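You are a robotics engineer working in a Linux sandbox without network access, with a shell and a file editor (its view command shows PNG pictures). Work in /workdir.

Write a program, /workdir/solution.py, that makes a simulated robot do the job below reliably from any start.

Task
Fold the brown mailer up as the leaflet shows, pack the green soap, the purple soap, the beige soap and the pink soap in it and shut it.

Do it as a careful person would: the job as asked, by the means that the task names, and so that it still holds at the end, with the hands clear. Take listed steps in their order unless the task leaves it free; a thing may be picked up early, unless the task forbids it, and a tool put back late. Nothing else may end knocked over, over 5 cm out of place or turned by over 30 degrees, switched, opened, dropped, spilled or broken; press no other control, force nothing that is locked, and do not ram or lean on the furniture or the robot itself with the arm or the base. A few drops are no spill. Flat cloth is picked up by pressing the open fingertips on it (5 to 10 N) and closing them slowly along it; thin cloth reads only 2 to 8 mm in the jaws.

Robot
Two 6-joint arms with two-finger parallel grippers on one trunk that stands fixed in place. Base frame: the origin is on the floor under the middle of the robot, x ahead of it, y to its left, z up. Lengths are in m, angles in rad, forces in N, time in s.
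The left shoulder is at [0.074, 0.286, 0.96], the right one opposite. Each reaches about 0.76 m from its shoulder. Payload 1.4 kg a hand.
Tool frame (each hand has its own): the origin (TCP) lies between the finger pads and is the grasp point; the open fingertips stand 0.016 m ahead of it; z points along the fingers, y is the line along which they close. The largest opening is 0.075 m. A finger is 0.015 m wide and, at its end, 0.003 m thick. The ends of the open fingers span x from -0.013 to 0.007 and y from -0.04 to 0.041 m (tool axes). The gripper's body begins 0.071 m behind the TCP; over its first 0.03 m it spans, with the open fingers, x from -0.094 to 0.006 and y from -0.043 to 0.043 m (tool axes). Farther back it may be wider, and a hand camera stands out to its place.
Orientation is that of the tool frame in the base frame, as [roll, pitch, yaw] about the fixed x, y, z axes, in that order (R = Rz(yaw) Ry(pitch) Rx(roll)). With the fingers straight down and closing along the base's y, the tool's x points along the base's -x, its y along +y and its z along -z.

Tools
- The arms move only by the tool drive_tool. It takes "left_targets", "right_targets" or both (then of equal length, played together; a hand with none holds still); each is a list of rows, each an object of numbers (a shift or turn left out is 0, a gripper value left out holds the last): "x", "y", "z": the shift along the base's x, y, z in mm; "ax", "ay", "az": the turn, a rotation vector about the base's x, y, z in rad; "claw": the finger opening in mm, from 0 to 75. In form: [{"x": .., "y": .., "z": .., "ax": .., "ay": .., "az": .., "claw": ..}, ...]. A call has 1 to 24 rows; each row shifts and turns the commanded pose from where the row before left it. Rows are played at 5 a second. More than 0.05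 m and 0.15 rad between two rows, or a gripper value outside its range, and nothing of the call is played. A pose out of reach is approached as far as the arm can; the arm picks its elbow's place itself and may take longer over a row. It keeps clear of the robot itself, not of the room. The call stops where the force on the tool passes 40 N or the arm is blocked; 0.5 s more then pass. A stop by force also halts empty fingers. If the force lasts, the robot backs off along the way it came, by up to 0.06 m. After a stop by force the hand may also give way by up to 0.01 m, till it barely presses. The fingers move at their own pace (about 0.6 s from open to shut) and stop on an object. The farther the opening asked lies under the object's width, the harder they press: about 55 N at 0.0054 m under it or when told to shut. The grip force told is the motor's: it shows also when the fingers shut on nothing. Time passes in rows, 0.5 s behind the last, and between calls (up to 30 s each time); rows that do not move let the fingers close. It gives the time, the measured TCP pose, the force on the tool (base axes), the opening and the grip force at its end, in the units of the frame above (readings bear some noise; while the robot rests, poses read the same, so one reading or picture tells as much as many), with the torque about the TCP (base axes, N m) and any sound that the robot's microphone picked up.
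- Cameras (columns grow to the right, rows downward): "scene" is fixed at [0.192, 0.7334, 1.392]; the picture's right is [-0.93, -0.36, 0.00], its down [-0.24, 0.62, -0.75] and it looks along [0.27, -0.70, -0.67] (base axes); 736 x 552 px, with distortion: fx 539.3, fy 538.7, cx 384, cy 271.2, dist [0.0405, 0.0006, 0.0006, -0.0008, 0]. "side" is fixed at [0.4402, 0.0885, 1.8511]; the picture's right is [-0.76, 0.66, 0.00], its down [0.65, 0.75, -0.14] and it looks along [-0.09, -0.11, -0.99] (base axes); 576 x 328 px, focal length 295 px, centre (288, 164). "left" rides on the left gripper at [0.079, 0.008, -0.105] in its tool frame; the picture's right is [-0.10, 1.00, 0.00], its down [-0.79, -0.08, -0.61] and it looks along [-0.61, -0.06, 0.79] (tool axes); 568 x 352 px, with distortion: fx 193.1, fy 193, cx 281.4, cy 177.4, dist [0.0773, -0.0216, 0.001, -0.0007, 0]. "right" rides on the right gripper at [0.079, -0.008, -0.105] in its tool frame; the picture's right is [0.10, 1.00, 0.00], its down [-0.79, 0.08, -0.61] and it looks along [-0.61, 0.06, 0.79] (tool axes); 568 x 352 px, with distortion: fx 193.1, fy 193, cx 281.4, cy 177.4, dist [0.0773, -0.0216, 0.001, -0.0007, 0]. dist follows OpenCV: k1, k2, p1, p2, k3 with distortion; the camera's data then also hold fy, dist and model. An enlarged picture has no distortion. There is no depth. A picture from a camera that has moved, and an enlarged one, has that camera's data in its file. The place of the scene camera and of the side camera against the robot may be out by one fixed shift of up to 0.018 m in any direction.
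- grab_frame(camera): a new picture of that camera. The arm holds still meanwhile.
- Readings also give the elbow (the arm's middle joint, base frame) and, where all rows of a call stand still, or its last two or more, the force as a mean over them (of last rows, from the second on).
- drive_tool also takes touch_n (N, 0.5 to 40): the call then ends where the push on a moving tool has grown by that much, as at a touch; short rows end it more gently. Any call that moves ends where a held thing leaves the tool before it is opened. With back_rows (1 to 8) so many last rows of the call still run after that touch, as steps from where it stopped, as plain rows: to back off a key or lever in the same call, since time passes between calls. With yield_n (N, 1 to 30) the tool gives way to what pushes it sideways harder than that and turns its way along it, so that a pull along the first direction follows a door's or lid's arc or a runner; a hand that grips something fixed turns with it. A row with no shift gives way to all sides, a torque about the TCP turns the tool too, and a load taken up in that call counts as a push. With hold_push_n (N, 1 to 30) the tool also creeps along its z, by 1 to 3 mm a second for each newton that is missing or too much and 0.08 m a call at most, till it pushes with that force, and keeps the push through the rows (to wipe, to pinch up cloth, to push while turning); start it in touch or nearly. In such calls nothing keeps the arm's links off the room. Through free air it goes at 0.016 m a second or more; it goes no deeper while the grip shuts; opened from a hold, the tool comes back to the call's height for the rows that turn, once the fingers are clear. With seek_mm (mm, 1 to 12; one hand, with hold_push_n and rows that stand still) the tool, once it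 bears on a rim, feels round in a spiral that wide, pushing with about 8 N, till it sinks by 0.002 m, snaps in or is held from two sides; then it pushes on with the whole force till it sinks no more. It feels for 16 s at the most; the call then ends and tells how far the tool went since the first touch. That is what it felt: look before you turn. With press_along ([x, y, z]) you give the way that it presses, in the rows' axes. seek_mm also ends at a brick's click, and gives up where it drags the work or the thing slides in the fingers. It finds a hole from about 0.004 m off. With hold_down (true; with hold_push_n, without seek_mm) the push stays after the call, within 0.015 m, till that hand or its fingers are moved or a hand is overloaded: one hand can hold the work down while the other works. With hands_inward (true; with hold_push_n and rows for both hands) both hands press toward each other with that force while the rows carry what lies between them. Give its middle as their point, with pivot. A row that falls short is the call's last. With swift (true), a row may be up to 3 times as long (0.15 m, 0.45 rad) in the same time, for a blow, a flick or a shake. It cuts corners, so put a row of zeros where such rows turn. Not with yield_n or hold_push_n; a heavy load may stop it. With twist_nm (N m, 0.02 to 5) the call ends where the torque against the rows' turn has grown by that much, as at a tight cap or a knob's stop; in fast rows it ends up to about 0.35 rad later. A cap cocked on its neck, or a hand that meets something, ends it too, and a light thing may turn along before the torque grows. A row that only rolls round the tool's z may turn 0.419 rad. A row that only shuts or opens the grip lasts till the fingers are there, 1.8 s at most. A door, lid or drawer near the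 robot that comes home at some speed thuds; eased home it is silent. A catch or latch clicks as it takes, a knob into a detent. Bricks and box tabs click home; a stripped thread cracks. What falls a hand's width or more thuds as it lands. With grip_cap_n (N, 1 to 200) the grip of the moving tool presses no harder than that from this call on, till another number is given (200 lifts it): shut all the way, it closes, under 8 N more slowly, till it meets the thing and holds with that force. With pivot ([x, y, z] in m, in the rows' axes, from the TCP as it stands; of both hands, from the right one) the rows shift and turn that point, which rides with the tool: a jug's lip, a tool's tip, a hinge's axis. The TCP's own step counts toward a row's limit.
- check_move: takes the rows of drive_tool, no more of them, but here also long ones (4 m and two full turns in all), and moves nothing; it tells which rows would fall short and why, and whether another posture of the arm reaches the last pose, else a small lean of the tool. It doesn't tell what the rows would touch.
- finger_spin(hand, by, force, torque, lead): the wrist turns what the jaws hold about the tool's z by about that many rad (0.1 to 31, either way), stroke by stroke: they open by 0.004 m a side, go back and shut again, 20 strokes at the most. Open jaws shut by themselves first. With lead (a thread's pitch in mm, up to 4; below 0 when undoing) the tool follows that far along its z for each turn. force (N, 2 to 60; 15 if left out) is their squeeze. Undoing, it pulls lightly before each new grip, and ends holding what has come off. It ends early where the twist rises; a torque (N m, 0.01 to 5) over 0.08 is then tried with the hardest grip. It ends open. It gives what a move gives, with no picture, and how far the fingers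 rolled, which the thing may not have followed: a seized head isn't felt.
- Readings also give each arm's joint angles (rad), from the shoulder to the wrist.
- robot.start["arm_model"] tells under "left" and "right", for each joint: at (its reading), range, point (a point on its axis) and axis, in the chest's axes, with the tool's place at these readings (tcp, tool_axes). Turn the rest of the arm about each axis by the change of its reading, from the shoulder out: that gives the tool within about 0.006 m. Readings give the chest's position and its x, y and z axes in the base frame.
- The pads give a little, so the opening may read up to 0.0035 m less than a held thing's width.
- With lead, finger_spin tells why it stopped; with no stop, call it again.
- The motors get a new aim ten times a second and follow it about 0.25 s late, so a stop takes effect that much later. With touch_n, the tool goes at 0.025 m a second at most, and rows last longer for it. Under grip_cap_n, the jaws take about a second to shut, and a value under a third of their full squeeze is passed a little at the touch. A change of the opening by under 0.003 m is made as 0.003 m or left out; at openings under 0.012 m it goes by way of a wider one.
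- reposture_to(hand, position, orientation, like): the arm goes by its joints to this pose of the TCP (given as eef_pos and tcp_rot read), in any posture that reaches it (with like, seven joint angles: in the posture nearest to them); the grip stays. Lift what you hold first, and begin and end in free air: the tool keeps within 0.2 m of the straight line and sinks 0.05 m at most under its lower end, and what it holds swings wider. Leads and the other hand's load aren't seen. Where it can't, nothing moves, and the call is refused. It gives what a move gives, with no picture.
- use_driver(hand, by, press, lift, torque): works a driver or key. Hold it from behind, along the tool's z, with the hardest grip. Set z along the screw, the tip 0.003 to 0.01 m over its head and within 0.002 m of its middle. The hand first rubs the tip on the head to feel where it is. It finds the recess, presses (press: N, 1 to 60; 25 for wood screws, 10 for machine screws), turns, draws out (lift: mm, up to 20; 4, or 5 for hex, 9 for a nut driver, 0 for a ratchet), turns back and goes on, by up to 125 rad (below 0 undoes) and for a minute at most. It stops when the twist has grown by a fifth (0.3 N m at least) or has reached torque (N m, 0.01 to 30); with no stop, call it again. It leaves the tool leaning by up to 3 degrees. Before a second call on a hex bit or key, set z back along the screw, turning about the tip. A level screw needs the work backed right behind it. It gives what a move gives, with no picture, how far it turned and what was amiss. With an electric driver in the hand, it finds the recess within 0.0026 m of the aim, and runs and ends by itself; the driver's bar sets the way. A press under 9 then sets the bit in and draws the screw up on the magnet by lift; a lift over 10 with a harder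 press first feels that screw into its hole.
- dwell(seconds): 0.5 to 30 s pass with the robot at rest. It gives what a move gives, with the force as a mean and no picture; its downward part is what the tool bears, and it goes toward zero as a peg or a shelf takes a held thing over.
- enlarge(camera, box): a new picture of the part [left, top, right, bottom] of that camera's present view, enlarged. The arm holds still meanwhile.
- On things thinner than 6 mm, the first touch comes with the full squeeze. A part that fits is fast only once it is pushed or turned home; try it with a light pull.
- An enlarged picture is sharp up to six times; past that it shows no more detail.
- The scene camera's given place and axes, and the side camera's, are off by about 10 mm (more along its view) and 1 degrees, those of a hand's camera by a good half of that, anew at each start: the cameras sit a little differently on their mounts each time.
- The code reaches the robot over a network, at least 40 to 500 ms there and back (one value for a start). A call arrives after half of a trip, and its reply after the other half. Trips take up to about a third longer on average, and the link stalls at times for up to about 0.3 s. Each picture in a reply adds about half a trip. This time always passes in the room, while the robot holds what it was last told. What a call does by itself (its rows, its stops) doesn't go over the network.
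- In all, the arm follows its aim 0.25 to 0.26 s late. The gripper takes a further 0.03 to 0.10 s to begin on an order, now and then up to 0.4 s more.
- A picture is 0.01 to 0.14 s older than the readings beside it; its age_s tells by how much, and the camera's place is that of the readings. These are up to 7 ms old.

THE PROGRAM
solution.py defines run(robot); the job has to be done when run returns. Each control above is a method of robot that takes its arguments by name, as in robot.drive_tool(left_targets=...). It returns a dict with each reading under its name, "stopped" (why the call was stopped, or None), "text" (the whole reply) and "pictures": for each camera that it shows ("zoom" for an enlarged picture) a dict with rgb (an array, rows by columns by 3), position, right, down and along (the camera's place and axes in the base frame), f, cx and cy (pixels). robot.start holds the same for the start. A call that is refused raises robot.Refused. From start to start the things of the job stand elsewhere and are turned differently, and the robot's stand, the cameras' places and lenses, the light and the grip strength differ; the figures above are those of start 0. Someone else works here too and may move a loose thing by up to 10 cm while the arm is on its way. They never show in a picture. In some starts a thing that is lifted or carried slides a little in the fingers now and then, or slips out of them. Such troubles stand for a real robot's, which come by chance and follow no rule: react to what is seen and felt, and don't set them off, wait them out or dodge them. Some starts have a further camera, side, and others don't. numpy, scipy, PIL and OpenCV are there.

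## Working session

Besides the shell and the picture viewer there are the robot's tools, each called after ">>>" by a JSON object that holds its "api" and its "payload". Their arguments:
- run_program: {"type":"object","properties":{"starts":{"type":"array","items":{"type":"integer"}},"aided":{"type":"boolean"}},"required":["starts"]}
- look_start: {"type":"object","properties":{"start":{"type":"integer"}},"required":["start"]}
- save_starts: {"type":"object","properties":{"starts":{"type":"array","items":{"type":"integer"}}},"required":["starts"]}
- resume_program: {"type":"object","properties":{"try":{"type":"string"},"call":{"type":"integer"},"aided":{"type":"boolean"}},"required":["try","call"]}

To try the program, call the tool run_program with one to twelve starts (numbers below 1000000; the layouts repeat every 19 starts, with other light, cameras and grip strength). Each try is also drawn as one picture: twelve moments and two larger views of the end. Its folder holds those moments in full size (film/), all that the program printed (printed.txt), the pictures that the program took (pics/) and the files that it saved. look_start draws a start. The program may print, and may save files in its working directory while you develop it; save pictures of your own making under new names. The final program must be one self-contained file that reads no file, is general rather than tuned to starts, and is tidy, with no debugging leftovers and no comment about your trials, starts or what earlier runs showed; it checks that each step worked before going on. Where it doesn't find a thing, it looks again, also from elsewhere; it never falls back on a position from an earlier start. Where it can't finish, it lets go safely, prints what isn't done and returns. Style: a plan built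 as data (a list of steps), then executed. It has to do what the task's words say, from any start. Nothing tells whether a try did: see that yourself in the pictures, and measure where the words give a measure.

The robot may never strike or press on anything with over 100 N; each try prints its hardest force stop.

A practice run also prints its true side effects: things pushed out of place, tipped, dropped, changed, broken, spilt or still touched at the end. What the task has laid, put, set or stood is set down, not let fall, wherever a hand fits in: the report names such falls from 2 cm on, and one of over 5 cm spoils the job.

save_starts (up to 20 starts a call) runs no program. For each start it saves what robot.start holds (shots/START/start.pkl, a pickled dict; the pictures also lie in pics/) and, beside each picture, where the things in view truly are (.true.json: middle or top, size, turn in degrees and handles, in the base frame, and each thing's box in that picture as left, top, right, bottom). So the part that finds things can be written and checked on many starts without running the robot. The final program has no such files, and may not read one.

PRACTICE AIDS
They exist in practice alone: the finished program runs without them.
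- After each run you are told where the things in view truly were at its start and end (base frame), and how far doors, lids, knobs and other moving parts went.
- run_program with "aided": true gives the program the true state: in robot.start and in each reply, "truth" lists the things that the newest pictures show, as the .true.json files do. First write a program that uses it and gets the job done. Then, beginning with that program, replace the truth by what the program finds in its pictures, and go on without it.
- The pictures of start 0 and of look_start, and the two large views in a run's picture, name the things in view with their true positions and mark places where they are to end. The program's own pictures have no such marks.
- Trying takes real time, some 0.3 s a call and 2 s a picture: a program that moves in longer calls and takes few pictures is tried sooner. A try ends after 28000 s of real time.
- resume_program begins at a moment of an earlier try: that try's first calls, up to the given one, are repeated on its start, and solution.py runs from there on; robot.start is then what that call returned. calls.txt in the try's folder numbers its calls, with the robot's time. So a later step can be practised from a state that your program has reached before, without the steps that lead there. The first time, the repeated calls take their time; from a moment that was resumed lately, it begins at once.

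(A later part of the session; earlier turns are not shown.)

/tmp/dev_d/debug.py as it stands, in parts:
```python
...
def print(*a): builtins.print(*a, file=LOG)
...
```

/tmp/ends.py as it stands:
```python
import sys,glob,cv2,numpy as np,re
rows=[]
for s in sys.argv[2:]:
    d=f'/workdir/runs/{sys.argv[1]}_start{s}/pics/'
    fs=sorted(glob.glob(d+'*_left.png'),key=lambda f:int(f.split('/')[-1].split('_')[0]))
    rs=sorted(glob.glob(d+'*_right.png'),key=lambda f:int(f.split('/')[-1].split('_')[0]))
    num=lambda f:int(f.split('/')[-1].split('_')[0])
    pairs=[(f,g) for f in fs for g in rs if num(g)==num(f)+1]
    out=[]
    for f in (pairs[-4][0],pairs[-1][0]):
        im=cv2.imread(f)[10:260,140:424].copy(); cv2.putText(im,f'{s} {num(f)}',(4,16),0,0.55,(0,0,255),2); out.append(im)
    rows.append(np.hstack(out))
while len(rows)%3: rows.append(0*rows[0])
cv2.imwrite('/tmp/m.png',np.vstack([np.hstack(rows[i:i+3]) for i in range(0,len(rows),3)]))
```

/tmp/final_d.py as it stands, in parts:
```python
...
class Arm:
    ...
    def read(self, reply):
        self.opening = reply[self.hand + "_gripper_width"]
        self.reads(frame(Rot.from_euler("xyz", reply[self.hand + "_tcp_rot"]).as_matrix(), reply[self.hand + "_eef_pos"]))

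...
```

>>> {"api": "resume_program", "payload": {"try": "096_start187", "call": 419}}

```text
start 187: the program ran to its end; ended at 747 s after 0 calls; force stops 0; side effects: sampler front is still touched; picture: runs/097_start187/film.png
truly, at the start (base frame, m): brown mailer middle [0.393, 0.167, 0.741], turned -75.0 degrees; green soap middle [0.449, -0.226, 0.754], turned -2.0 degrees; brown mailer inside top [0.397, 0.168, 0.742], turned -75.0 degrees; purple soap middle [0.527, -0.222, 0.754], turned 1.0 degrees; beige soap middle [0.446, -0.154, 0.754], turned 4.0 degrees; pink soap middle [0.524, -0.151, 0.754], turned 7.0 degrees; green soap tray middle [0.486, -0.188, 0.745], turned 3.0 degrees; brown mailer front wall middle [0.313, 0.146, 0.741], turned to 0.0 degrees (shut 90.0, open 0.0); brown mailer right front ear middle [0.343, 0.041, 0.741], turned to -0.0 degrees (shut 90.0, open 0.0); brown mailer right outer wall middle [0.422, 0.058, 0.741], turned to -0.0 degrees (shut 90.0, open 0.0); brown mailer left front ear middle [0.286, 0.251, 0.741], turned to -0.0 degrees (shut 90.0, open 0.0); brown mailer right wall top middle [0.43, 0.03, 0.741], turned to 0.0 degrees (shut 90.0, open 0.0); brown mailer right inner wall middle [0.438, 0.002, 0.741], turned to 0.0 degrees (shut 90.0, open 0.0); brown mailer left outer wall middle [0.363, 0.277, 0.741], turned to -0.0 degrees (shut 90.0, open 0.0); brown mailer back wall middle [0.473, 0.189, 0.741], turned to -0.0 degrees (shut 90.0, open 0.0); brown mailer right back ear middle [0.499, 0.084, 0.741], turned to 0.0 degrees (shut 90.0, open 0.0)
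truly, at the end (base frame, m): brown mailer middle [0.368, 0.111, 0.768], turned -74.0 degrees; green soap middle [0.449, -0.226, 0.754], turned -2.0 degrees; brown mailer inside top [0.372, 0.113, 0.767], turned -74.0 degrees; purple soap middle [0.527, -0.222, 0.754], turned 1.0 degrees; beige soap middle [0.446, -0.154, 0.754], turned 4.0 degrees; pink soap middle [0.524, -0.151, 0.754], turned 7.0 degrees; brown mailer left front ear middle [0.318, 0.184, 0.822], turned to 90.0 degrees (shut 90.0, open 0.0); brown mailer front wall middle [0.317, 0.097, 0.819], turned to 54.8 degrees (shut 90.0, open 0.0); brown mailer right wall top middle [0.407, -0.026, 0.767], turned to -0.0 degrees (shut 90.0, open 0.0); brown mailer right outer wall middle [0.399, 0.002, 0.767], turned to 0.6 degrees (shut 90.0, open 0.0); brown mailer right inner wall middle [0.415, -0.053, 0.768], turned to 0.0 degrees (shut 90.0, open 0.0); brown mailer right front ear middle [0.364, 0.021, 0.821], turned to 85.9 degrees (shut 90.0, open 0.0); brown mailer left outer wall middle [0.337, 0.221, 0.769], turned to 0.4 degrees (shut 90.0, open 0.0); brown mailer left wall top middle [0.33, 0.249, 0.769], turned to 0.0 degrees (shut 90.0, open 0.0); brown mailer left inner wall middle [0.322, 0.276, 0.769], turned to 0.0 degrees (shut 90.0, open 0.0); brown mailer left back ear middle [0.414, 0.213, 0.77], turned to 86.5 degrees (shut 90.0, open 0.0)
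truly, parts that move: brown mailer front wall turns from 90 (shut) to 0 (open) degrees: 0 at the start, 0 to 144.7 on the way, 54.8 at the end; brown mailer right front ear turns from 90 (shut) to 0 (open) degrees: -0 at the start, -20.6 to 146.1 on the way, 85.9 at the end; brown mailer right outer wall turns from 90 (shut) to 0 (open) degrees: -0 at the start, -0 to 0.6 on the way, 0.6 at the end; brown mailer left front ear turns from 90 (shut) to 0 (open) degrees: -0 at the start, -20.2 to 152.1 on the way, 90 at the end; brown mailer right wall top turns from 90 (shut) to 0 (open) degrees: 0 at the start, 0 to 0 on the way, -0 at the end; brown mailer right inner wall turns from 90 (shut) to 0 (open) degrees: 0 at the start, 0 to 0 on the way, 0 at the end; brown mailer left outer wall turns from 90 (shut) to 0 (open) degrees: -0 at the start, -0 to 0.5 on the way, 0.4 at the end; brown mailer back wall turns from 90 (shut) to 0 (open) degrees: -0 at the start, -0 to 79.1 on the way, 34 at the end
None
time: 746.5
left_eef_pos: [0.3059, 0.1546, 0.8387]
left_tcp_rot: [3.053, -0.059, 1.782]
left_ft_force: [0.0, 0.6, -2.9]
left_ft_torque: [-0.08, 0.0, 0.04]
left_gripper_width: 0.0019
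left_grasp_force: 54.0
left_joint angles: [0.693, 0.316, 0.0, 2.063, 0.754, 1.677, -0.67]
left_elbow: [0.1379, 0.2349, 1.2109]
right_eef_pos: [0.3394, -0.0471, 0.7727]
right_tcp_rot: [-2.105, 0.068, -0.508]
right_ft_force: [0.0, 0.1, 0.9]
right_ft_torque: [-0.02, -0.02, 0.01]
right_gripper_width: 0.0
right_grasp_force: 41.6
right_joint angles: [0.693, 0.77, 0.0, 2.758, -1.386, 1.22, -1.709]
right_elbow: [0.2172, -0.1701, 1.1501]
right hand out of reach, approached as far as the arm can: row 1 (row 1: the arm would meet the robot's body; short by 0.015 m and 0.035 rad)
right joints allow a turn about the tool's z of: [3.84, 0.0]
chest position: [0.0001, -0.0, 0.9601]
chest axes: [[1.0, 0.0, 0.0], [0.0, 1.0, 0.0], [0.0, 0.0, 1.0]]
```

```bash
cd /workdir && cp /tmp/final_d.py solution.py && cmp solution.py runs/096_start187/solution.py && echo restored
```

```text
restored
```

```bash
cd /workdir && cmp solution.py /tmp/final_d.py && cmp solution.py runs/096_start187/solution.py && echo "solution.py is the version run in batch 096" && python3 -c "import ast;ast.parse(open('solution.py').read());print('parses')" && grep -n -E "open\(|pickle|truth|\.load\(|imread|print\(" solution.py; sed -n 1,30p solution.py; ls runs | tail -3
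```

```text
solution.py is the version run in batch 096
parses
2465:            print(f"{step.what}: {trouble}")
2477:    print("Not done: " + ", ".join(dict.fromkeys(step.what for step in undone)) if undone else "The mailer is packed and shut.")
"""Folds a mailer up from its flat blank, packs four soaps in it and shuts it.

PLAN, at the end, lists the steps. Each one is tried until the hands' cameras show it done. A model of the blank is fitted
to their pictures, together with the errors of the soft arms; hands, postures and ways are chosen by that model.
"""

import contextlib
import functools
import itertools
import re
from typing import Callable, NamedTuple

import cv2
import numpy as np
from scipy import ndimage
from scipy.optimize import least_squares
from scipy.sparse.csgraph import dijkstra
from scipy.spatial import ConvexHull, cKDTree
from scipy.spatial.transform import Rotation as Rot

MM, DEG = 0.001, np.pi / 180
TABLE = 0.74
HANDS = ("left", "right")
OTHER = {"left": "right", "right": "left"}
EX, EY, EZ = np.eye(3)
NOTHING = np.array([[0, 0, -9.0]])


class Trouble(Exception):
    """A step can't be done as things stand."""
096_start188
096_start189
097_start187
```

>>> {"api": "run_program", "payload": {"starts": [172,173,174,175,179,181,184,196,205,208]}}

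```text
start 172: the program ran to its end; ended at 2113 s after 984 calls; force stops 0; side effects: none; picture: runs/098_start172/film.png
truly, at the start (base frame, m): brown mailer middle [0.437, 0.117, 0.741], turned -19.0 degrees; green soap middle [0.524, -0.123, 0.754], turned -177.0 degrees; brown mailer inside top [0.439, 0.121, 0.742], turned -19.0 degrees; purple soap middle [0.447, -0.133, 0.754], turned -174.0 degrees; beige soap middle [0.533, -0.194, 0.754], turned -171.0 degrees; pink soap middle [0.456, -0.204, 0.754], turned -168.0 degrees; brown mailer left outer wall middle [0.33, 0.155, 0.741], turned to -0.0 degrees (shut 90.0, open 0.0); brown mailer left front ear middle [0.308, 0.077, 0.741], turned to -0.0 degrees (shut 90.0, open 0.0); brown mailer left wall top middle [0.303, 0.164, 0.741], turned to 0.0 degrees (shut 90.0, open 0.0); green soap tray middle [0.49, -0.163, 0.745], turned -173.0 degrees; brown mailer left inner wall middle [0.276, 0.174, 0.741], turned to 0.0 degrees (shut 90.0, open 0.0); brown mailer left back ear middle [0.362, 0.23, 0.741], turned to 0.0 degrees (shut 90.0, open 0.0); brown mailer front wall middle [0.41, 0.04, 0.741], turned to 0.0 degrees (shut 90.0, open 0.0); brown mailer back wall middle [0.465, 0.195, 0.741], turned to -0.0 degrees (shut 90.0, open 0.0); brown mailer right front ear middle [0.513, 0.005, 0.741], turned to -0.0 degrees (shut 90.0, open 0.0); brown mailer left lid wing middle [0.401, 0.305, 0.741], turned to 0.0 degrees (shut 90.0, open 0.0)
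truly, at the end (base frame, m): brown mailer middle [0.421, 0.082, 0.741], turned -33.0 degrees; green soap middle [0.406, 0.122, 0.752], turned 144.0 degrees; brown mailer inside top [0.423, 0.085, 0.742], turned -33.0 degrees; purple soap middle [0.455, 0.085, 0.752], turned -35.0 degrees; beige soap middle [0.38, 0.079, 0.752], turned 146.0 degrees; pink soap middle [0.434, 0.046, 0.752], turned 146.0 degrees; brown mailer left back ear middle [0.368, 0.154, 0.766], turned to 89.5 degrees (shut 90.0, open 0.0); brown mailer left wall top middle [0.35, 0.128, 0.794], turned to 84.7 degrees (shut 90.0, open 0.0); brown mailer left outer wall middle [0.348, 0.129, 0.768], turned to 89.5 degrees (shut 90.0, open 0.0); brown mailer left inner wall middle [0.353, 0.126, 0.769], turned to 94.5 degrees (shut 90.0, open 0.0); brown mailer left lid wing middle [0.357, 0.123, 0.772], turned to 92.0 degrees (shut 90.0, open 0.0); green soap tray middle [0.49, -0.163, 0.745], turned -173.0 degrees; brown mailer back wall middle [0.452, 0.128, 0.768], turned to 90.8 degrees (shut 90.0, open 0.0); brown mailer left front ear middle [0.333, 0.101, 0.766], turned to 89.5 degrees (shut 90.0, open 0.0); brown mailer lid middle [0.421, 0.082, 0.792], turned to 91.5 degrees (shut 90.0, open 0.0)
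truly, parts that move: brown mailer left outer wall turns from 90 (shut) to 0 (open) degrees: -0 at the start, -0 to 90.5 on the way, 89.5 at the end; brown mailer left front ear turns from 90 (shut) to 0 (open) degrees: -0 at the start, -21.1 to 145.3 on the way, 89.5 at the end; brown mailer left wall top turns from 90 (shut) to 0 (open) degrees: 0 at the start, 0 to 101.4 on the way, 84.7 at the end; brown mailer left inner wall turns from 90 (shut) to 0 (open) degrees: 0 at the start, 0 to 107.2 on the way, 94.5 at the end; brown mailer left back ear turns from 90 (shut) to 0 (open) degrees: 0 at the start, 0 to 147.9 on the way, 89.5 at the end; brown mailer front wall turns from 90 (shut) to 0 (open) degrees: 0 at the start, 0 to 145 on the way, 89.4 at the end; brown mailer back wall turns from 90 (shut) to 0 (open) degrees: -0 at the start, -0 to 91.2 on the way, 90.8 at the end; brown mailer right front ear turns from 90 (shut) to 0 (open) degrees: -0 at the start, -21.4 to 146.4 on the way, 89.5 at the end
The mailer is packed and shut.

start 173: the program ran to its end; ended at 2212 s after 1057 calls; force stops 0; side effects: none; picture: runs/098_start173/film.png
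truly, at the start (base frame, m): brown mailer middle [0.356, 0.137, 0.741], turned -114.0 degrees; green soap middle [0.367, -0.236, 0.754], turned -153.0 degrees; brown mailer inside top [0.359, 0.136, 0.742], turned -114.0 degrees; purple soap middle [0.301, -0.276, 0.754], turned -150.0 degrees; beige soap middle [0.405, -0.297, 0.754], turned -147.0 degrees; pink soap middle [0.338, -0.338, 0.754], turned -144.0 degrees; green soap tray middle [0.353, -0.287, 0.745], turned -148.0 degrees; brown mailer right wall top middle [0.298, 0.007, 0.741], turned to 0.0 degrees (shut 90.0, open 0.0); brown mailer right inner wall middle [0.286, -0.019, 0.741], turned to 0.0 degrees (shut 90.0, open 0.0); brown mailer right outer wall middle [0.31, 0.034, 0.741], turned to -0.0 degrees (shut 90.0, open 0.0); brown mailer right front ear middle [0.237, 0.071, 0.741], turned to -0.0 degrees (shut 90.0, open 0.0); brown mailer right back ear middle [0.386, 0.005, 0.741], turned to 0.0 degrees (shut 90.0, open 0.0); brown mailer front wall middle [0.281, 0.171, 0.741], turned to 0.0 degrees (shut 90.0, open 0.0); brown mailer back wall middle [0.431, 0.104, 0.741], turned to -0.0 degrees (shut 90.0, open 0.0); brown mailer right lid wing middle [0.468, -0.018, 0.741], turned to 0.0 degrees (shut 90.0, open 0.0); brown mailer lid middle [0.505, 0.071, 0.741], turned to -0.0 degrees (shut 90.0, open 0.0)
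truly, at the end (base frame, m): brown mailer middle [0.425, 0.086, 0.741], turned -34.0 degrees; green soap middle [0.409, 0.127, 0.752], turned -38.0 degrees; brown mailer inside top [0.427, 0.09, 0.742], turned -34.0 degrees; purple soap middle [0.462, 0.093, 0.752], turned -35.0 degrees; beige soap middle [0.384, 0.087, 0.752], turned -34.0 degrees; pink soap middle [0.436, 0.044, 0.752], turned -34.0 degrees; green soap tray middle [0.353, -0.287, 0.745], turned -148.0 degrees; pink face cloth middle [0.61, 0.594, 0.758], its own corners [[0.585, 0.61, 0.743], [0.484, 0.586, 0.745], [0.524, 0.569, 0.763], [0.68, 0.516, 0.743]], 36% lying open; brown mailer left back ear middle [0.372, 0.159, 0.766], turned to 89.5 degrees (shut 90.0, open 0.0); brown mailer left wall top middle [0.354, 0.133, 0.794], turned to 85.2 degrees (shut 90.0, open 0.0); brown mailer left outer wall middle [0.352, 0.135, 0.768], turned to 89.5 degrees (shut 90.0, open 0.0); brown mailer left inner wall middle [0.357, 0.131, 0.768], turned to 94.0 degrees (shut 90.0, open 0.0); brown mailer left lid wing middle [0.36, 0.129, 0.772], turned to 90.0 degrees (shut 90.0, open 0.0); brown mailer back wall middle [0.456, 0.133, 0.768], turned to 90.8 degrees (shut 90.0, open 0.0); brown mailer left front ear middle [0.337, 0.106, 0.766], turned to 89.5 degrees (shut 90.0, open 0.0); brown mailer lid middle [0.425, 0.087, 0.792], turned to 91.5 degrees (shut 90.0, open 0.0)
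truly, parts that move: brown mailer right wall top turns from 90 (shut) to 0 (open) degrees: 0 at the start, 0 to 100.6 on the way, 83.8 at the end; brown mailer right inner wall turns from 90 (shut) to 0 (open) degrees: 0 at the start, 0 to 107.9 on the way, 95.4 at the end; brown mailer right outer wall turns from 90 (shut) to 0 (open) degrees: -0 at the start, -0 to 90.6 on the way, 89.5 at the end; brown mailer right front ear turns from 90 (shut) to 0 (open) degrees: -0 at the start, -12 to 152.7 on the way, 89.5 at the end; brown mailer right back ear turns from 90 (shut) to 0 (open) degrees: 0 at the start, 0 to 146.1 on the way, 89.5 at the end; brown mailer front wall turns from 90 (shut) to 0 (open) degrees: 0 at the start, 0 to 141.7 on the way, 89.4 at the end; brown mailer back wall turns from 90 (shut) to 0 (open) degrees: -0 at the start, -0.1 to 91.3 on the way, 90.8 at the end; brown mailer right lid wing turns from 90 (shut) to 0 (open) degrees: 0 at the start, 0 to 151.6 on the way, 89.8 at the end
The mailer is packed and shut.

start 174: the program ran to its end; ended at 2500 s after 1155 calls; force stops 0; side effects: none; picture: runs/098_start174/film.png
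truly, at the start (base frame, m): brown mailer middle [0.464, 0.263, 0.741], turned -112.0 degrees; green soap middle [0.506, -0.086, 0.754], turned 122.0 degrees; brown mailer inside top [0.468, 0.262, 0.742], turned -112.0 degrees; purple soap middle [0.46, -0.023, 0.754], turned 125.0 degrees; beige soap middle [0.448, -0.128, 0.754], turned 128.0 degrees; pink soap middle [0.402, -0.065, 0.754], turned 131.0 degrees; brown mailer right front ear middle [0.349, 0.192, 0.741], turned to -0.0 degrees (shut 90.0, open 0.0); brown mailer right outer wall middle [0.422, 0.158, 0.741], turned to -0.0 degrees (shut 90.0, open 0.0); brown mailer right wall top middle [0.412, 0.131, 0.741], turned to 0.0 degrees (shut 90.0, open 0.0); brown mailer right inner wall middle [0.401, 0.104, 0.741], turned to 0.0 degrees (shut 90.0, open 0.0); brown mailer front wall middle [0.388, 0.294, 0.741], turned to 0.0 degrees (shut 90.0, open 0.0); brown mailer right back ear middle [0.499, 0.132, 0.741], turned to 0.0 degrees (shut 90.0, open 0.0); brown mailer back wall middle [0.541, 0.233, 0.741], turned to -0.0 degrees (shut 90.0, open 0.0); brown mailer left front ear middle [0.429, 0.394, 0.741], turned to -0.0 degrees (shut 90.0, open 0.0); brown mailer right lid wing middle [0.582, 0.113, 0.741], turned to 0.0 degrees (shut 90.0, open 0.0); brown mailer left outer wall middle [0.506, 0.369, 0.741], turned to -0.0 degrees (shut 90.0, open 0.0)
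truly, at the end (base frame, m): brown mailer middle [0.444, 0.181, 0.741], turned -68.0 degrees; green soap middle [0.458, 0.221, 0.752], turned 116.0 degrees; brown mailer inside top [0.448, 0.182, 0.742], turned -68.0 degrees; purple soap middle [0.482, 0.16, 0.752], turned 111.0 degrees; beige soap middle [0.41, 0.202, 0.752], turned 112.0 degrees; pink soap middle [0.431, 0.14, 0.752], turned 113.0 degrees; brown mailer left wall top middle [0.413, 0.259, 0.794], turned to 83.7 degrees (shut 90.0, open 0.0); brown mailer left outer wall middle [0.411, 0.262, 0.768], turned to 89.5 degrees (shut 90.0, open 0.0); brown mailer left inner wall middle [0.414, 0.256, 0.769], turned to 95.9 degrees (shut 90.0, open 0.0); brown mailer left lid wing middle [0.415, 0.253, 0.772], turned to 88.4 degrees (shut 90.0, open 0.0); brown mailer left back ear middle [0.442, 0.271, 0.766], turned to 89.5 degrees (shut 90.0, open 0.0); brown mailer left front ear middle [0.383, 0.247, 0.766], turned to 89.5 degrees (shut 90.0, open 0.0); brown mailer lid middle [0.445, 0.181, 0.792], turned to 91.5 degrees (shut 90.0, open 0.0); brown mailer back wall middle [0.496, 0.202, 0.768], turned to 90.8 degrees (shut 90.0, open 0.0); brown mailer front wall middle [0.392, 0.159, 0.767], turned to 89.4 degrees (shut 90.0, open 0.0); brown mailer tuck flap middle [0.395, 0.16, 0.766], turned to 88.0 degrees (shut 90.0, open 0.0)
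truly, parts that move: brown mailer right front ear turns from 90 (shut) to 0 (open) degrees: -0 at the start, -48.8 to 141.8 on the way, 89.5 at the end; brown mailer right outer wall turns from 90 (shut) to 0 (open) degrees: -0 at the start, -0 to 90.5 on the way, 89.5 at the end; brown mailer right wall top turns from 90 (shut) to 0 (open) degrees: 0 at the start, 0 to 101.2 on the way, 85.2 at the end; brown mailer right inner wall turns from 90 (shut) to 0 (open) degrees: 0 at the start, 0 to 101.3 on the way, 94 at the end; brown mailer front wall turns from 90 (shut) to 0 (open) degrees: 0 at the start, 0 to 154.4 on the way, 89.4 at the end; brown mailer right back ear turns from 90 (shut) to 0 (open) degrees: 0 at the start, 0 to 144.2 on the way, 89.5 at the end; brown mailer back wall turns from 90 (shut) to 0 (open) degrees: -0 at the start, -0 to 91.4 on the way, 90.8 at the end; brown mailer left front ear turns from 90 (shut) to 0 (open) degrees: -0 at the start, -54 to 148.9 on the way, 89.5 at the end
folding the left front ear: the mailer isn't where it was
The mailer is packed and shut.

start 175: the program ran to its end; ended at 2293 s after 1149 calls; force stops 0; side effects: none; picture: runs/098_start175/film.png
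truly, at the start (base frame, m): brown mailer middle [0.323, 0.184, 0.741], turned -104.0 degrees; green soap middle [0.467, -0.165, 0.754], turned 115.0 degrees; brown mailer inside top [0.327, 0.183, 0.742], turned -104.0 degrees; purple soap middle [0.428, -0.097, 0.754], turned 118.0 degrees; beige soap middle [0.404, -0.201, 0.754], turned 121.0 degrees; pink soap middle [0.365, -0.133, 0.754], turned 124.0 degrees; brown mailer right outer wall middle [0.296, 0.074, 0.741], turned to -0.0 degrees (shut 90.0, open 0.0); brown mailer right wall top middle [0.289, 0.046, 0.741], turned to 0.0 degrees (shut 90.0, open 0.0); brown mailer right back ear middle [0.376, 0.059, 0.741], turned to 0.0 degrees (shut 90.0, open 0.0); brown mailer right inner wall middle [0.282, 0.018, 0.741], turned to 0.0 degrees (shut 90.0, open 0.0); brown mailer back wall middle [0.403, 0.164, 0.741], turned to -0.0 degrees (shut 90.0, open 0.0); brown mailer right front ear middle [0.218, 0.098, 0.741], turned to -0.0 degrees (shut 90.0, open 0.0); brown mailer front wall middle [0.243, 0.204, 0.741], turned to 0.0 degrees (shut 90.0, open 0.0); brown mailer right lid wing middle [0.461, 0.051, 0.741], turned to 0.0 degrees (shut 90.0, open 0.0); brown mailer lid middle [0.482, 0.145, 0.741], turned to -0.0 degrees (shut 90.0, open 0.0); brown mailer left outer wall middle [0.35, 0.294, 0.741], turned to -0.0 degrees (shut 90.0, open 0.0)
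truly, at the end (base frame, m): brown mailer middle [0.433, 0.095, 0.741], turned -32.0 degrees; green soap middle [0.422, 0.138, 0.752], turned 148.0 degrees; brown mailer inside top [0.435, 0.099, 0.742], turned -32.0 degrees; purple soap middle [0.471, 0.098, 0.752], turned 147.0 degrees; beige soap middle [0.393, 0.094, 0.752], turned 148.0 degrees; pink soap middle [0.442, 0.053, 0.752], turned 148.0 degrees; brown mailer left back ear middle [0.378, 0.167, 0.766], turned to 89.5 degrees (shut 90.0, open 0.0); brown mailer left wall top middle [0.361, 0.14, 0.794], turned to 85.6 degrees (shut 90.0, open 0.0); brown mailer left outer wall middle [0.359, 0.142, 0.768], turned to 89.5 degrees (shut 90.0, open 0.0); brown mailer left inner wall middle [0.364, 0.139, 0.768], turned to 93.6 degrees (shut 90.0, open 0.0); brown mailer left lid wing middle [0.367, 0.137, 0.772], turned to 88.8 degrees (shut 90.0, open 0.0); green soap tray middle [0.416, -0.149, 0.745], turned 120.0 degrees; pink face cloth middle [0.61, 0.694, 0.758], its own corners [[0.585, 0.71, 0.743], [0.484, 0.686, 0.745], [0.524, 0.669, 0.763], [0.68, 0.616, 0.743]], 36% lying open; brown mailer back wall middle [0.462, 0.143, 0.768], turned to 90.8 degrees (shut 90.0, open 0.0); brown mailer left front ear middle [0.344, 0.113, 0.766], turned to 89.5 degrees (shut 90.0, open 0.0); brown mailer lid middle [0.433, 0.096, 0.792], turned to 91.5 degrees (shut 90.0, open 0.0)
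truly, parts that move: brown mailer right outer wall turns from 90 (shut) to 0 (open) degrees: -0 at the start, -0 to 90.5 on the way, 89.5 at the end; brown mailer right wall top turns from 90 (shut) to 0 (open) degrees: 0 at the start, 0 to 97.4 on the way, 84.1 at the end; brown mailer right back ear turns from 90 (shut) to 0 (open) degrees: 0 at the start, 0 to 143.3 on the way, 89.5 at the end; brown mailer right inner wall turns from 90 (shut) to 0 (open) degrees: 0 at the start, 0 to 108.9 on the way, 95.1 at the end; brown mailer back wall turns from 90 (shut) to 0 (open) degrees: -0 at the start, -0 to 91.2 on the way, 90.8 at the end; brown mailer right front ear turns from 90 (shut) to 0 (open) degrees: -0 at the start, -1.3 to 148.6 on the way, 89.5 at the end; brown mailer front wall turns from 90 (shut) to 0 (open) degrees: 0 at the start, 0 to 136.1 on the way, 89.4 at the end; brown mailer right lid wing turns from 90 (shut) to 0 (open) degrees: 0 at the start, 0 to 147.7 on the way, 88.8 at the end
The mailer is packed and shut.

start 179: the program ran to its end; ended at 2036 s after 1039 calls; force stops 0; side effects: none; picture: runs/098_start179/film.png
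truly, at the start (base frame, m): brown mailer middle [0.499, 0.132, 0.741], turned -7.0 degrees; green soap middle [0.494, -0.227, 0.754], turned -15.0 degrees; brown mailer inside top [0.499, 0.136, 0.742], turned -7.0 degrees; purple soap middle [0.571, -0.241, 0.754], turned -12.0 degrees; beige soap middle [0.507, -0.157, 0.754], turned -9.0 degrees; pink soap middle [0.584, -0.171, 0.754], turned -6.0 degrees; green soap tray middle [0.539, -0.199, 0.745], turned -10.0 degrees; brown mailer left inner wall middle [0.329, 0.153, 0.741], turned to 0.0 degrees (shut 90.0, open 0.0); brown mailer left wall top middle [0.357, 0.149, 0.741], turned to 0.0 degrees (shut 90.0, open 0.0); brown mailer left front ear middle [0.381, 0.065, 0.741], turned to -0.0 degrees (shut 90.0, open 0.0); brown mailer left outer wall middle [0.386, 0.146, 0.741], turned to -0.0 degrees (shut 90.0, open 0.0); brown mailer left back ear middle [0.401, 0.226, 0.741], turned to 0.0 degrees (shut 90.0, open 0.0); brown mailer front wall middle [0.489, 0.05, 0.741], turned to 0.0 degrees (shut 90.0, open 0.0); brown mailer left lid wing middle [0.423, 0.308, 0.741], turned to 0.0 degrees (shut 90.0, open 0.0); brown mailer back wall middle [0.509, 0.214, 0.741], turned to -0.0 degrees (shut 90.0, open 0.0); brown mailer right front ear middle [0.597, 0.038, 0.741], turned to -0.0 degrees (shut 90.0, open 0.0)
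truly, at the end (base frame, m): brown mailer middle [0.425, 0.073, 0.741], turned -37.0 degrees; green soap middle [0.415, 0.113, 0.752], turned -40.0 degrees; brown mailer inside top [0.428, 0.076, 0.742], turned -37.0 degrees; purple soap middle [0.461, 0.068, 0.752], turned -39.0 degrees; beige soap middle [0.39, 0.082, 0.752], turned -39.0 degrees; pink soap middle [0.435, 0.037, 0.752], turned -40.0 degrees; brown mailer left back ear middle [0.377, 0.149, 0.766], turned to 89.5 degrees (shut 90.0, open 0.0); brown mailer left wall top middle [0.358, 0.124, 0.794], turned to 87.0 degrees (shut 90.0, open 0.0); brown mailer left outer wall middle [0.356, 0.126, 0.768], turned to 89.5 degrees (shut 90.0, open 0.0); brown mailer left inner wall middle [0.361, 0.122, 0.768], turned to 92.2 degrees (shut 90.0, open 0.0); brown mailer left lid wing middle [0.364, 0.12, 0.772], turned to 88.8 degrees (shut 90.0, open 0.0); green soap tray middle [0.539, -0.199, 0.745], turned -10.0 degrees; brown mailer back wall middle [0.459, 0.117, 0.768], turned to 90.8 degrees (shut 90.0, open 0.0); brown mailer left front ear middle [0.339, 0.099, 0.766], turned to 89.5 degrees (shut 90.0, open 0.0); brown mailer lid middle [0.426, 0.073, 0.792], turned to 91.5 degrees (shut 90.0, open 0.0)
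truly, parts that move: brown mailer left inner wall turns from 90 (shut) to 0 (open) degrees: 0 at the start, 0 to 97.7 on the way, 92.2 at the end; brown mailer left wall top turns from 90 (shut) to 0 (open) degrees: 0 at the start, 0 to 101.3 on the way, 87 at the end; brown mailer left front ear turns from 90 (shut) to 0 (open) degrees: -0 at the start, -11.5 to 149.7 on the way, 89.5 at the end; brown mailer left outer wall turns from 90 (shut) to 0 (open) degrees: -0 at the start, -0 to 90.5 on the way, 89.5 at the end; brown mailer left back ear turns from 90 (shut) to 0 (open) degrees: 0 at the start, 0 to 147.3 on the way, 89.5 at the end; brown mailer front wall turns from 90 (shut) to 0 (open) degrees: 0 at the start, 0 to 141.5 on the way, 89.6 at the end; brown mailer left lid wing turns from 90 (shut) to 0 (open) degrees: 0 at the start, 0 to 149 on the way, 88.8 at the end; brown mailer back wall turns from 90 (shut) to 0 (open) degrees: -0 at the start, -0.1 to 91.4 on the way, 90.8 at the end
The mailer is packed and shut.

start 181: the program ran to its end; ended at 1863 s after 983 calls; force stops 0; side effects: none; picture: runs/098_start181/film.png
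truly, at the start (base frame, m): brown mailer middle [0.428, 0.243, 0.741], turned -56.0 degrees; green soap middle [0.436, -0.173, 0.754], turned -24.0 degrees; brown mailer inside top [0.431, 0.245, 0.742], turned -56.0 degrees; purple soap middle [0.51, -0.198, 0.754], turned -21.0 degrees; beige soap middle [0.46, -0.105, 0.754], turned -18.0 degrees; pink soap middle [0.534, -0.13, 0.754], turned -15.0 degrees; brown mailer front wall middle [0.359, 0.197, 0.741], turned to 0.0 degrees (shut 90.0, open 0.0); brown mailer right front ear middle [0.421, 0.108, 0.741], turned to -0.0 degrees (shut 90.0, open 0.0); brown mailer left front ear middle [0.3, 0.288, 0.741], turned to -0.0 degrees (shut 90.0, open 0.0); brown mailer right outer wall middle [0.491, 0.149, 0.741], turned to -0.0 degrees (shut 90.0, open 0.0); brown mailer right wall top middle [0.507, 0.125, 0.741], turned to 0.0 degrees (shut 90.0, open 0.0); brown mailer right inner wall middle [0.523, 0.101, 0.741], turned to 0.0 degrees (shut 90.0, open 0.0); brown mailer left outer wall middle [0.364, 0.338, 0.741], turned to -0.0 degrees (shut 90.0, open 0.0); brown mailer left wall top middle [0.348, 0.362, 0.741], turned to 0.0 degrees (shut 90.0, open 0.0); brown mailer back wall middle [0.496, 0.289, 0.741], turned to -0.0 degrees (shut 90.0, open 0.0); brown mailer right back ear middle [0.556, 0.198, 0.741], turned to 0.0 degrees (shut 90.0, open 0.0)
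truly, at the end (base frame, m): brown mailer middle [0.421, 0.093, 0.741], turned -38.0 degrees; green soap middle [0.411, 0.133, 0.752], turned -38.0 degrees; purple soap middle [0.459, 0.092, 0.752], turned -38.0 degrees; beige soap middle [0.379, 0.095, 0.752], turned -39.0 degrees; pink soap middle [0.431, 0.054, 0.752], turned -37.0 degrees; brown mailer left back ear middle [0.374, 0.17, 0.766], turned to 89.5 degrees (shut 90.0, open 0.0); brown mailer left wall top middle [0.355, 0.146, 0.794], turned to 84.3 degrees (shut 90.0, open 0.0); brown mailer left outer wall middle [0.352, 0.148, 0.768], turned to 89.5 degrees (shut 90.0, open 0.0); brown mailer left inner wall middle [0.357, 0.144, 0.769], turned to 94.9 degrees (shut 90.0, open 0.0); brown mailer left lid wing middle [0.36, 0.141, 0.772], turned to 88.8 degrees (shut 90.0, open 0.0); brown mailer left front ear middle [0.335, 0.121, 0.766], turned to 89.5 degrees (shut 90.0, open 0.0); brown mailer back wall middle [0.455, 0.137, 0.768], turned to 90.8 degrees (shut 90.0, open 0.0); green soap tray middle [0.485, -0.151, 0.745], turned -19.0 degrees; brown mailer lid middle [0.421, 0.094, 0.792], turned to 91.5 degrees (shut 90.0, open 0.0); pink face cloth middle [0.66, 0.694, 0.758], its own corners [[0.635, 0.711, 0.743], [0.534, 0.686, 0.745], [0.574, 0.669, 0.763], [0.73, 0.616, 0.743]], 36% lying open
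truly, parts that move: brown mailer front wall turns from 90 (shut) to 0 (open) degrees: 0 at the start, 0 to 148.1 on the way, 89.4 at the end; brown mailer right front ear turns from 90 (shut) to 0 (open) degrees: -0 at the start, -27.7 to 149 on the way, 89.5 at the end; brown mailer left front ear turns from 90 (shut) to 0 (open) degrees: -0 at the start, -27.7 to 146.6 on the way, 89.5 at the end; brown mailer right outer wall turns from 90 (shut) to 0 (open) degrees: -0 at the start, -0 to 90.5 on the way, 89.5 at the end; brown mailer right wall top turns from 90 (shut) to 0 (open) degrees: 0 at the start, 0 to 101.4 on the way, 85.5 at the end; brown mailer right inner wall turns from 90 (shut) to 0 (open) degrees: 0 at the start, 0 to 108 on the way, 94 at the end; brown mailer left outer wall turns from 90 (shut) to 0 (open) degrees: -0 at the start, -0 to 90.5 on the way, 89.5 at the end; brown mailer left wall top turns from 90 (shut) to 0 (open) degrees: 0 at the start, 0 to 101.3 on the way, 84.3 at the end
The mailer is packed and shut.

start 184: the program ran to its end; ended at 2577 s after 1095 calls; force stops 0; side effects: none; picture: runs/098_start184/film.png
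truly, at the start (base frame, m): brown mailer middle [0.482, 0.268, 0.741], turned -96.0 degrees; green soap middle [0.527, -0.05, 0.754], turned -55.0 degrees; brown mailer inside top [0.486, 0.268, 0.742], turned -96.0 degrees; purple soap middle [0.577, -0.11, 0.754], turned -52.0 degrees; beige soap middle [0.583, -0.004, 0.754], turned -49.0 degrees; pink soap middle [0.633, -0.064, 0.754], turned -46.0 degrees; brown mailer right front ear middle [0.39, 0.169, 0.741], turned to -0.0 degrees (shut 90.0, open 0.0); brown mailer front wall middle [0.401, 0.277, 0.741], turned to 0.0 degrees (shut 90.0, open 0.0); brown mailer right outer wall middle [0.47, 0.156, 0.741], turned to -0.0 degrees (shut 90.0, open 0.0); brown mailer right wall top middle [0.467, 0.127, 0.741], turned to 0.0 degrees (shut 90.0, open 0.0); brown mailer right inner wall middle [0.463, 0.098, 0.741], turned to 0.0 degrees (shut 90.0, open 0.0); brown mailer left front ear middle [0.414, 0.385, 0.741], turned to -0.0 degrees (shut 90.0, open 0.0); brown mailer right back ear middle [0.551, 0.151, 0.741], turned to 0.0 degrees (shut 90.0, open 0.0); brown mailer back wall middle [0.565, 0.259, 0.741], turned to -0.0 degrees (shut 90.0, open 0.0); brown mailer left outer wall middle [0.495, 0.381, 0.741], turned to -0.0 degrees (shut 90.0, open 0.0); brown mailer left wall top middle [0.498, 0.41, 0.741], turned to 0.0 degrees (shut 90.0, open 0.0)
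truly, at the end (base frame, m): brown mailer middle [0.488, 0.135, 0.741], turned -39.0 degrees; green soap middle [0.477, 0.182, 0.752], turned -45.0 degrees; brown mailer inside top [0.491, 0.138, 0.742], turned -39.0 degrees; purple soap middle [0.528, 0.137, 0.752], turned -38.0 degrees; beige soap middle [0.45, 0.139, 0.752], turned -40.0 degrees; pink soap middle [0.497, 0.095, 0.752], turned -39.0 degrees; brown mailer left wall top middle [0.423, 0.189, 0.794], turned to 84.9 degrees (shut 90.0, open 0.0); brown mailer left back ear middle [0.443, 0.213, 0.766], turned to 89.5 degrees (shut 90.0, open 0.0); brown mailer left outer wall middle [0.421, 0.19, 0.768], turned to 89.5 degrees (shut 90.0, open 0.0); brown mailer left inner wall middle [0.426, 0.186, 0.769], turned to 94.2 degrees (shut 90.0, open 0.0); brown mailer left lid wing middle [0.429, 0.183, 0.772], turned to 91.7 degrees (shut 90.0, open 0.0); brown mailer left front ear middle [0.403, 0.164, 0.766], turned to 89.5 degrees (shut 90.0, open 0.0); brown mailer back wall middle [0.524, 0.178, 0.768], turned to 90.8 degrees (shut 90.0, open 0.0); brown mailer lid middle [0.489, 0.135, 0.792], turned to 91.5 degrees (shut 90.0, open 0.0); brown mailer tuck flap middle [0.454, 0.093, 0.766], turned to 88.0 degrees (shut 90.0, open 0.0); brown mailer front wall middle [0.453, 0.091, 0.767], turned to 89.5 degrees (shut 90.0, open 0.0)
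truly, parts that move: brown mailer right front ear turns from 90 (shut) to 0 (open) degrees: -0 at the start, -15.8 to 145 on the way, 89.5 at the end; brown mailer front wall turns from 90 (shut) to 0 (open) degrees: 0 at the start, 0 to 143.2 on the way, 89.5 at the end; brown mailer right outer wall turns from 90 (shut) to 0 (open) degrees: -0 at the start, -0 to 90.5 on the way, 89.5 at the end; brown mailer right wall top turns from 90 (shut) to 0 (open) degrees: 0 at the start, 0 to 100.7 on the way, 85.5 at the end; brown mailer right inner wall turns from 90 (shut) to 0 (open) degrees: 0 at the start, 0 to 98.2 on the way, 93.6 at the end; brown mailer left front ear turns from 90 (shut) to 0 (open) degrees: -0 at the start, -15 to 150 on the way, 89.5 at the end; brown mailer right back ear turns from 90 (shut) to 0 (open) degrees: 0 at the start, 0 to 146.2 on the way, 89.5 at the end; brown mailer back wall turns from 90 (shut) to 0 (open) degrees: -0 at the start, -0 to 91.2 on the way, 90.8 at the end
The mailer is packed and shut.

start 196: the program ran to its end; ended at 2230 s after 1033 calls; force stops 0; side effects: none; picture: runs/098_start196/film.png
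truly, at the start (base frame, m): brown mailer middle [0.479, 0.381, 0.741], turned -87.0 degrees; green soap middle [0.525, -0.14, 0.754], turned 38.0 degrees; brown mailer inside top [0.483, 0.381, 0.743], turned -87.0 degrees; purple soap middle [0.582, -0.087, 0.754], turned 41.0 degrees; beige soap middle [0.476, -0.087, 0.754], turned 44.0 degrees; pink soap middle [0.533, -0.034, 0.754], turned 47.0 degrees; brown mailer right front ear middle [0.403, 0.268, 0.741], turned to -0.0 degrees (shut 90.0, open 0.0); brown mailer right inner wall middle [0.486, 0.21, 0.741], turned to 0.0 degrees (shut 90.0, open 0.0); brown mailer right wall top middle [0.485, 0.238, 0.741], turned to 0.0 degrees (shut 90.0, open 0.0); brown mailer right outer wall middle [0.484, 0.267, 0.741], turned to -0.0 degrees (shut 90.0, open 0.0); brown mailer front wall middle [0.397, 0.377, 0.741], turned to 0.0 degrees (shut 90.0, open 0.0); brown mailer right back ear middle [0.565, 0.275, 0.741], turned to -0.0 degrees (shut 90.0, open 0.0); brown mailer left front ear middle [0.393, 0.486, 0.741], turned to -0.0 degrees (shut 90.0, open 0.0); brown mailer back wall middle [0.561, 0.384, 0.741], turned to -0.0 degrees (shut 90.0, open 0.0); green soap tray middle [0.529, -0.087, 0.745], turned 43.0 degrees
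truly, at the end (base frame, m): brown mailer middle [0.494, 0.128, 0.741], turned -71.0 degrees; green soap middle [0.512, 0.172, 0.752], turned 108.0 degrees; purple soap middle [0.527, 0.11, 0.752], turned 105.0 degrees; beige soap middle [0.467, 0.154, 0.752], turned 106.0 degrees; pink soap middle [0.48, 0.091, 0.752], turned 110.0 degrees; brown mailer left wall top middle [0.466, 0.208, 0.794], turned to 83.6 degrees (shut 90.0, open 0.0); brown mailer left outer wall middle [0.465, 0.21, 0.768], turned to 89.5 degrees (shut 90.0, open 0.0); brown mailer left front ear middle [0.436, 0.197, 0.766], turned to 89.5 degrees (shut 90.0, open 0.0); brown mailer left inner wall middle [0.467, 0.205, 0.769], turned to 95.6 degrees (shut 90.0, open 0.0); brown mailer left lid wing middle [0.469, 0.199, 0.772], turned to 94.8 degrees (shut 90.0, open 0.0); brown mailer left back ear middle [0.496, 0.218, 0.766], turned to 89.5 degrees (shut 90.0, open 0.0); brown mailer lid middle [0.495, 0.128, 0.792], turned to 91.5 degrees (shut 90.0, open 0.0); brown mailer front wall middle [0.441, 0.109, 0.767], turned to 89.4 degrees (shut 90.0, open 0.0); brown mailer tuck flap middle [0.443, 0.11, 0.766], turned to 88.0 degrees (shut 90.0, open 0.0); brown mailer back wall middle [0.547, 0.146, 0.768], turned to 90.8 degrees (shut 90.0, open 0.0)
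truly, parts that move: brown mailer right front ear turns from 90 (shut) to 0 (open) degrees: -0 at the start, -24 to 152.5 on the way, 89.5 at the end; brown mailer right inner wall turns from 90 (shut) to 0 (open) degrees: 0 at the start, 0 to 97.8 on the way, 94.1 at the end; brown mailer right wall top turns from 90 (shut) to 0 (open) degrees: 0 at the start, 0 to 101.3 on the way, 85.1 at the end; brown mailer right outer wall turns from 90 (shut) to 0 (open) degrees: -0 at the start, -0 to 90.6 on the way, 89.5 at the end; brown mailer front wall turns from 90 (shut) to 0 (open) degrees: 0 at the start, 0 to 146.6 on the way, 89.4 at the end; brown mailer right back ear turns from 90 (shut) to 0 (open) degrees: -0 at the start, -0 to 150.2 on the way, 89.5 at the end; brown mailer left front ear turns from 90 (shut) to 0 (open) degrees: -0 at the start, -12.1 to 147.2 on the way, 89.5 at the end; brown mailer back wall turns from 90 (shut) to 0 (open) degrees: -0 at the start, -0 to 91.1 on the way, 90.8 at the end
The mailer is packed and shut.

start 205: the program ran to its end; ended at 2039 s after 1042 calls; force stops 0; side effects: none; picture: runs/098_start205/film.png
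truly, at the start (base frame, m): brown mailer middle [0.487, 0.257, 0.741], turned -115.0 degrees; green soap middle [0.554, -0.213, 0.754], turned 86.0 degrees; brown mailer inside top [0.491, 0.256, 0.742], turned -115.0 degrees; purple soap middle [0.552, -0.135, 0.754], turned 89.0 degrees; beige soap middle [0.482, -0.215, 0.754], turned 92.0 degrees; pink soap middle [0.48, -0.137, 0.754], turned 95.0 degrees; brown mailer right front ear middle [0.368, 0.192, 0.741], turned to -0.0 degrees (shut 90.0, open 0.0); brown mailer right inner wall middle [0.416, 0.102, 0.741], turned to 0.0 degrees (shut 90.0, open 0.0); brown mailer right wall top middle [0.428, 0.128, 0.741], turned to 0.0 degrees (shut 90.0, open 0.0); brown mailer right outer wall middle [0.44, 0.154, 0.741], turned to -0.0 degrees (shut 90.0, open 0.0); brown mailer front wall middle [0.413, 0.291, 0.741], turned to 0.0 degrees (shut 90.0, open 0.0); brown mailer right back ear middle [0.516, 0.125, 0.741], turned to 0.0 degrees (shut 90.0, open 0.0); brown mailer back wall middle [0.563, 0.223, 0.741], turned to -0.0 degrees (shut 90.0, open 0.0); brown mailer right lid wing middle [0.598, 0.101, 0.741], turned to 0.0 degrees (shut 90.0, open 0.0); brown mailer left front ear middle [0.459, 0.39, 0.741], turned to -0.0 degrees (shut 90.0, open 0.0); brown mailer left outer wall middle [0.535, 0.36, 0.741], turned to -0.0 degrees (shut 90.0, open 0.0)
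truly, at the end (base frame, m): brown mailer middle [0.471, 0.075, 0.741], turned -32.0 degrees; green soap middle [0.459, 0.115, 0.752], turned 147.0 degrees; purple soap middle [0.511, 0.073, 0.752], turned 145.0 degrees; beige soap middle [0.433, 0.07, 0.752], turned 149.0 degrees; pink soap middle [0.484, 0.034, 0.752], turned 146.0 degrees; brown mailer left back ear middle [0.417, 0.147, 0.766], turned to 89.5 degrees (shut 90.0, open 0.0); brown mailer left wall top middle [0.4, 0.12, 0.794], turned to 85.7 degrees (shut 90.0, open 0.0); green soap tray middle [0.517, -0.175, 0.745], turned 91.0 degrees; brown mailer left outer wall middle [0.397, 0.122, 0.768], turned to 89.5 degrees (shut 90.0, open 0.0); brown mailer left inner wall middle [0.403, 0.119, 0.768], turned to 93.5 degrees (shut 90.0, open 0.0); brown mailer left lid wing middle [0.406, 0.116, 0.772], turned to 91.1 degrees (shut 90.0, open 0.0); brown mailer left front ear middle [0.383, 0.093, 0.766], turned to 89.5 degrees (shut 90.0, open 0.0); brown mailer back wall middle [0.501, 0.123, 0.768], turned to 90.8 degrees (shut 90.0, open 0.0)
truly, parts that move: brown mailer right front ear turns from 90 (shut) to 0 (open) degrees: -0 at the start, -2.4 to 147.5 on the way, 89.5 at the end; brown mailer right inner wall turns from 90 (shut) to 0 (open) degrees: 0 at the start, 0 to 106.5 on the way, 91.5 at the end; brown mailer right wall top turns from 90 (shut) to 0 (open) degrees: 0 at the start, 0 to 99.3 on the way, 87.7 at the end; brown mailer right outer wall turns from 90 (shut) to 0 (open) degrees: -0 at the start, -0 to 90.5 on the way, 89.5 at the end; brown mailer front wall turns from 90 (shut) to 0 (open) degrees: 0 at the start, 0 to 136.8 on the way, 89.6 at the end; brown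 mailer right back ear turns from 90 (shut) to 0 (open) degrees: 0 at the start, 0 to 147.7 on the way, 89.5 at the end; brown mailer back wall turns from 90 (shut) to 0 (open) degrees: -0 at the start, -0.1 to 91.5 on the way, 90.8 at the end; brown mailer right lid wing turns from 90 (shut) to 0 (open) degrees: 0 at the start, 0 to 148.2 on the way, 88.8 at the end
The mailer is packed and shut.

start 208: the program ran to its end; ended at 2443 s after 1204 calls; force stops 0; side effects: none; picture: runs/098_start208/film.png
truly, at the start (base frame, m): brown mailer middle [0.42, 0.261, 0.741], turned -108.0 degrees; green soap middle [0.527, -0.079, 0.754], turned -14.0 degrees; brown mailer inside top [0.424, 0.26, 0.742], turned -108.0 degrees; purple soap middle [0.604, -0.092, 0.754], turned -11.0 degrees; beige soap middle [0.539, -0.008, 0.754], turned -8.0 degrees; pink soap middle [0.616, -0.021, 0.754], turned -5.0 degrees; brown mailer right outer wall middle [0.385, 0.153, 0.741], turned to -0.0 degrees (shut 90.0, open 0.0); brown mailer right front ear middle [0.31, 0.182, 0.741], turned to -0.0 degrees (shut 90.0, open 0.0); brown mailer front wall middle [0.342, 0.286, 0.741], turned to 0.0 degrees (shut 90.0, open 0.0); brown mailer right wall top middle [0.377, 0.125, 0.741], turned to 0.0 degrees (shut 90.0, open 0.0); brown mailer right inner wall middle [0.368, 0.098, 0.741], turned to 0.0 degrees (shut 90.0, open 0.0); brown mailer right back ear middle [0.464, 0.133, 0.741], turned to 0.0 degrees (shut 90.0, open 0.0); brown mailer back wall middle [0.499, 0.236, 0.741], turned to -0.0 degrees (shut 90.0, open 0.0); brown mailer left outer wall middle [0.455, 0.369, 0.741], turned to -0.0 degrees (shut 90.0, open 0.0); brown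 mailer left front ear middle [0.376, 0.39, 0.741], turned to -0.0 degrees (shut 90.0, open 0.0); brown mailer right lid wing middle [0.548, 0.119, 0.741], turned to 0.0 degrees (shut 90.0, open 0.0)
truly, at the end (base frame, m): brown mailer middle [0.399, 0.04, 0.741], turned -89.0 degrees; green soap middle [0.425, 0.083, 0.752], turned -84.0 degrees; purple soap middle [0.432, 0.02, 0.752], turned -84.0 degrees; beige soap middle [0.376, 0.075, 0.752], turned -89.0 degrees; pink soap middle [0.376, 0.01, 0.752], turned 91.0 degrees; brown mailer left wall top middle [0.398, 0.125, 0.794], turned to 84.4 degrees (shut 90.0, open 0.0); brown mailer left front ear middle [0.366, 0.124, 0.766], turned to 89.5 degrees (shut 90.0, open 0.0); brown mailer left outer wall middle [0.398, 0.128, 0.768], turned to 89.5 degrees (shut 90.0, open 0.0); brown mailer left inner wall middle [0.398, 0.121, 0.769], turned to 94.8 degrees (shut 90.0, open 0.0); brown mailer left lid wing middle [0.398, 0.117, 0.772], turned to 91.2 degrees (shut 90.0, open 0.0); brown mailer left back ear middle [0.429, 0.125, 0.766], turned to 89.5 degrees (shut 90.0, open 0.0)
truly, parts that move: brown mailer right outer wall turns from 90 (shut) to 0 (open) degrees: -0 at the start, -0 to 90.6 on the way, 89.5 at the end; brown mailer right front ear turns from 90 (shut) to 0 (open) degrees: -0 at the start, -21.5 to 145.8 on the way, 89.5 at the end; brown mailer front wall turns from 90 (shut) to 0 (open) degrees: 0 at the start, 0 to 145.1 on the way, 89.6 at the end; brown mailer right wall top turns from 90 (shut) to 0 (open) degrees: 0 at the start, -0.1 to 101.1 on the way, 86.7 at the end; brown mailer right inner wall turns from 90 (shut) to 0 (open) degrees: 0 at the start, 0 to 97.9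 on the way, 92.5 at the end; brown mailer right back ear turns from 90 (shut) to 0 (open) degrees: 0 at the start, 0 to 146.6 on the way, 89.5 at the end; brown mailer back wall turns from 90 (shut) to 0 (open) degrees: -0 at the start, -0 to 91.4 on the way, 90.8 at the end; brown mailer left outer wall turns from 90 (shut) to 0 (open) degrees: -0 at the start, -0 to 90.5 on the way, 89.5 at the end
packing the pink soap: stopped in row 7 (right hand): the held thing left the tool; the commanded pose is now the measured one
packing the pink soap: the pink soap has slipped out
The mailer is packed and shut.
```

```bash
cd /workdir && python3 /tmp/ends.py 098 172 173 174 175 179 181 184 196 205 208; cmp solution.py runs/098_start208/solution.py && echo same; grep -h . runs/096_start*/printed.txt runs/098_start*/printed.txt | cut -c1-130 | sort | uniq -c | sort -rn
```

```text
same
     22 The mailer is packed and shut.
      2 creasing the top of the right wall: the mailer has slid away under the hand
      1 raising a panel to hold the blank by: stopped in row 9 (right hand): the force on the tool passed its limit at 40 N (the readings 
      1 raising a panel to hold the blank by: stopped in row 2 (left hand): the force on the tool passed its limit at 48 N (the readings a
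      1 packing the pink soap: the pink soap has slipped out
      1 packing the pink soap: stopped in row 7 (right hand): the held thing left the tool; the commanded pose is now the measured one
      1 packing the green soap: the green soap has slipped out
      1 packing the green soap: stopped in row 11 (right hand): the held thing left the tool; the commanded pose is now the measured one
      1 packing the beige soap: the beige soap has slipped out
      1 packing the beige soap: stopped in row 5 (right hand): the held thing left the tool; the commanded pose is now the measured one
      1 folding the left front ear: the mailer isn't where it was
```

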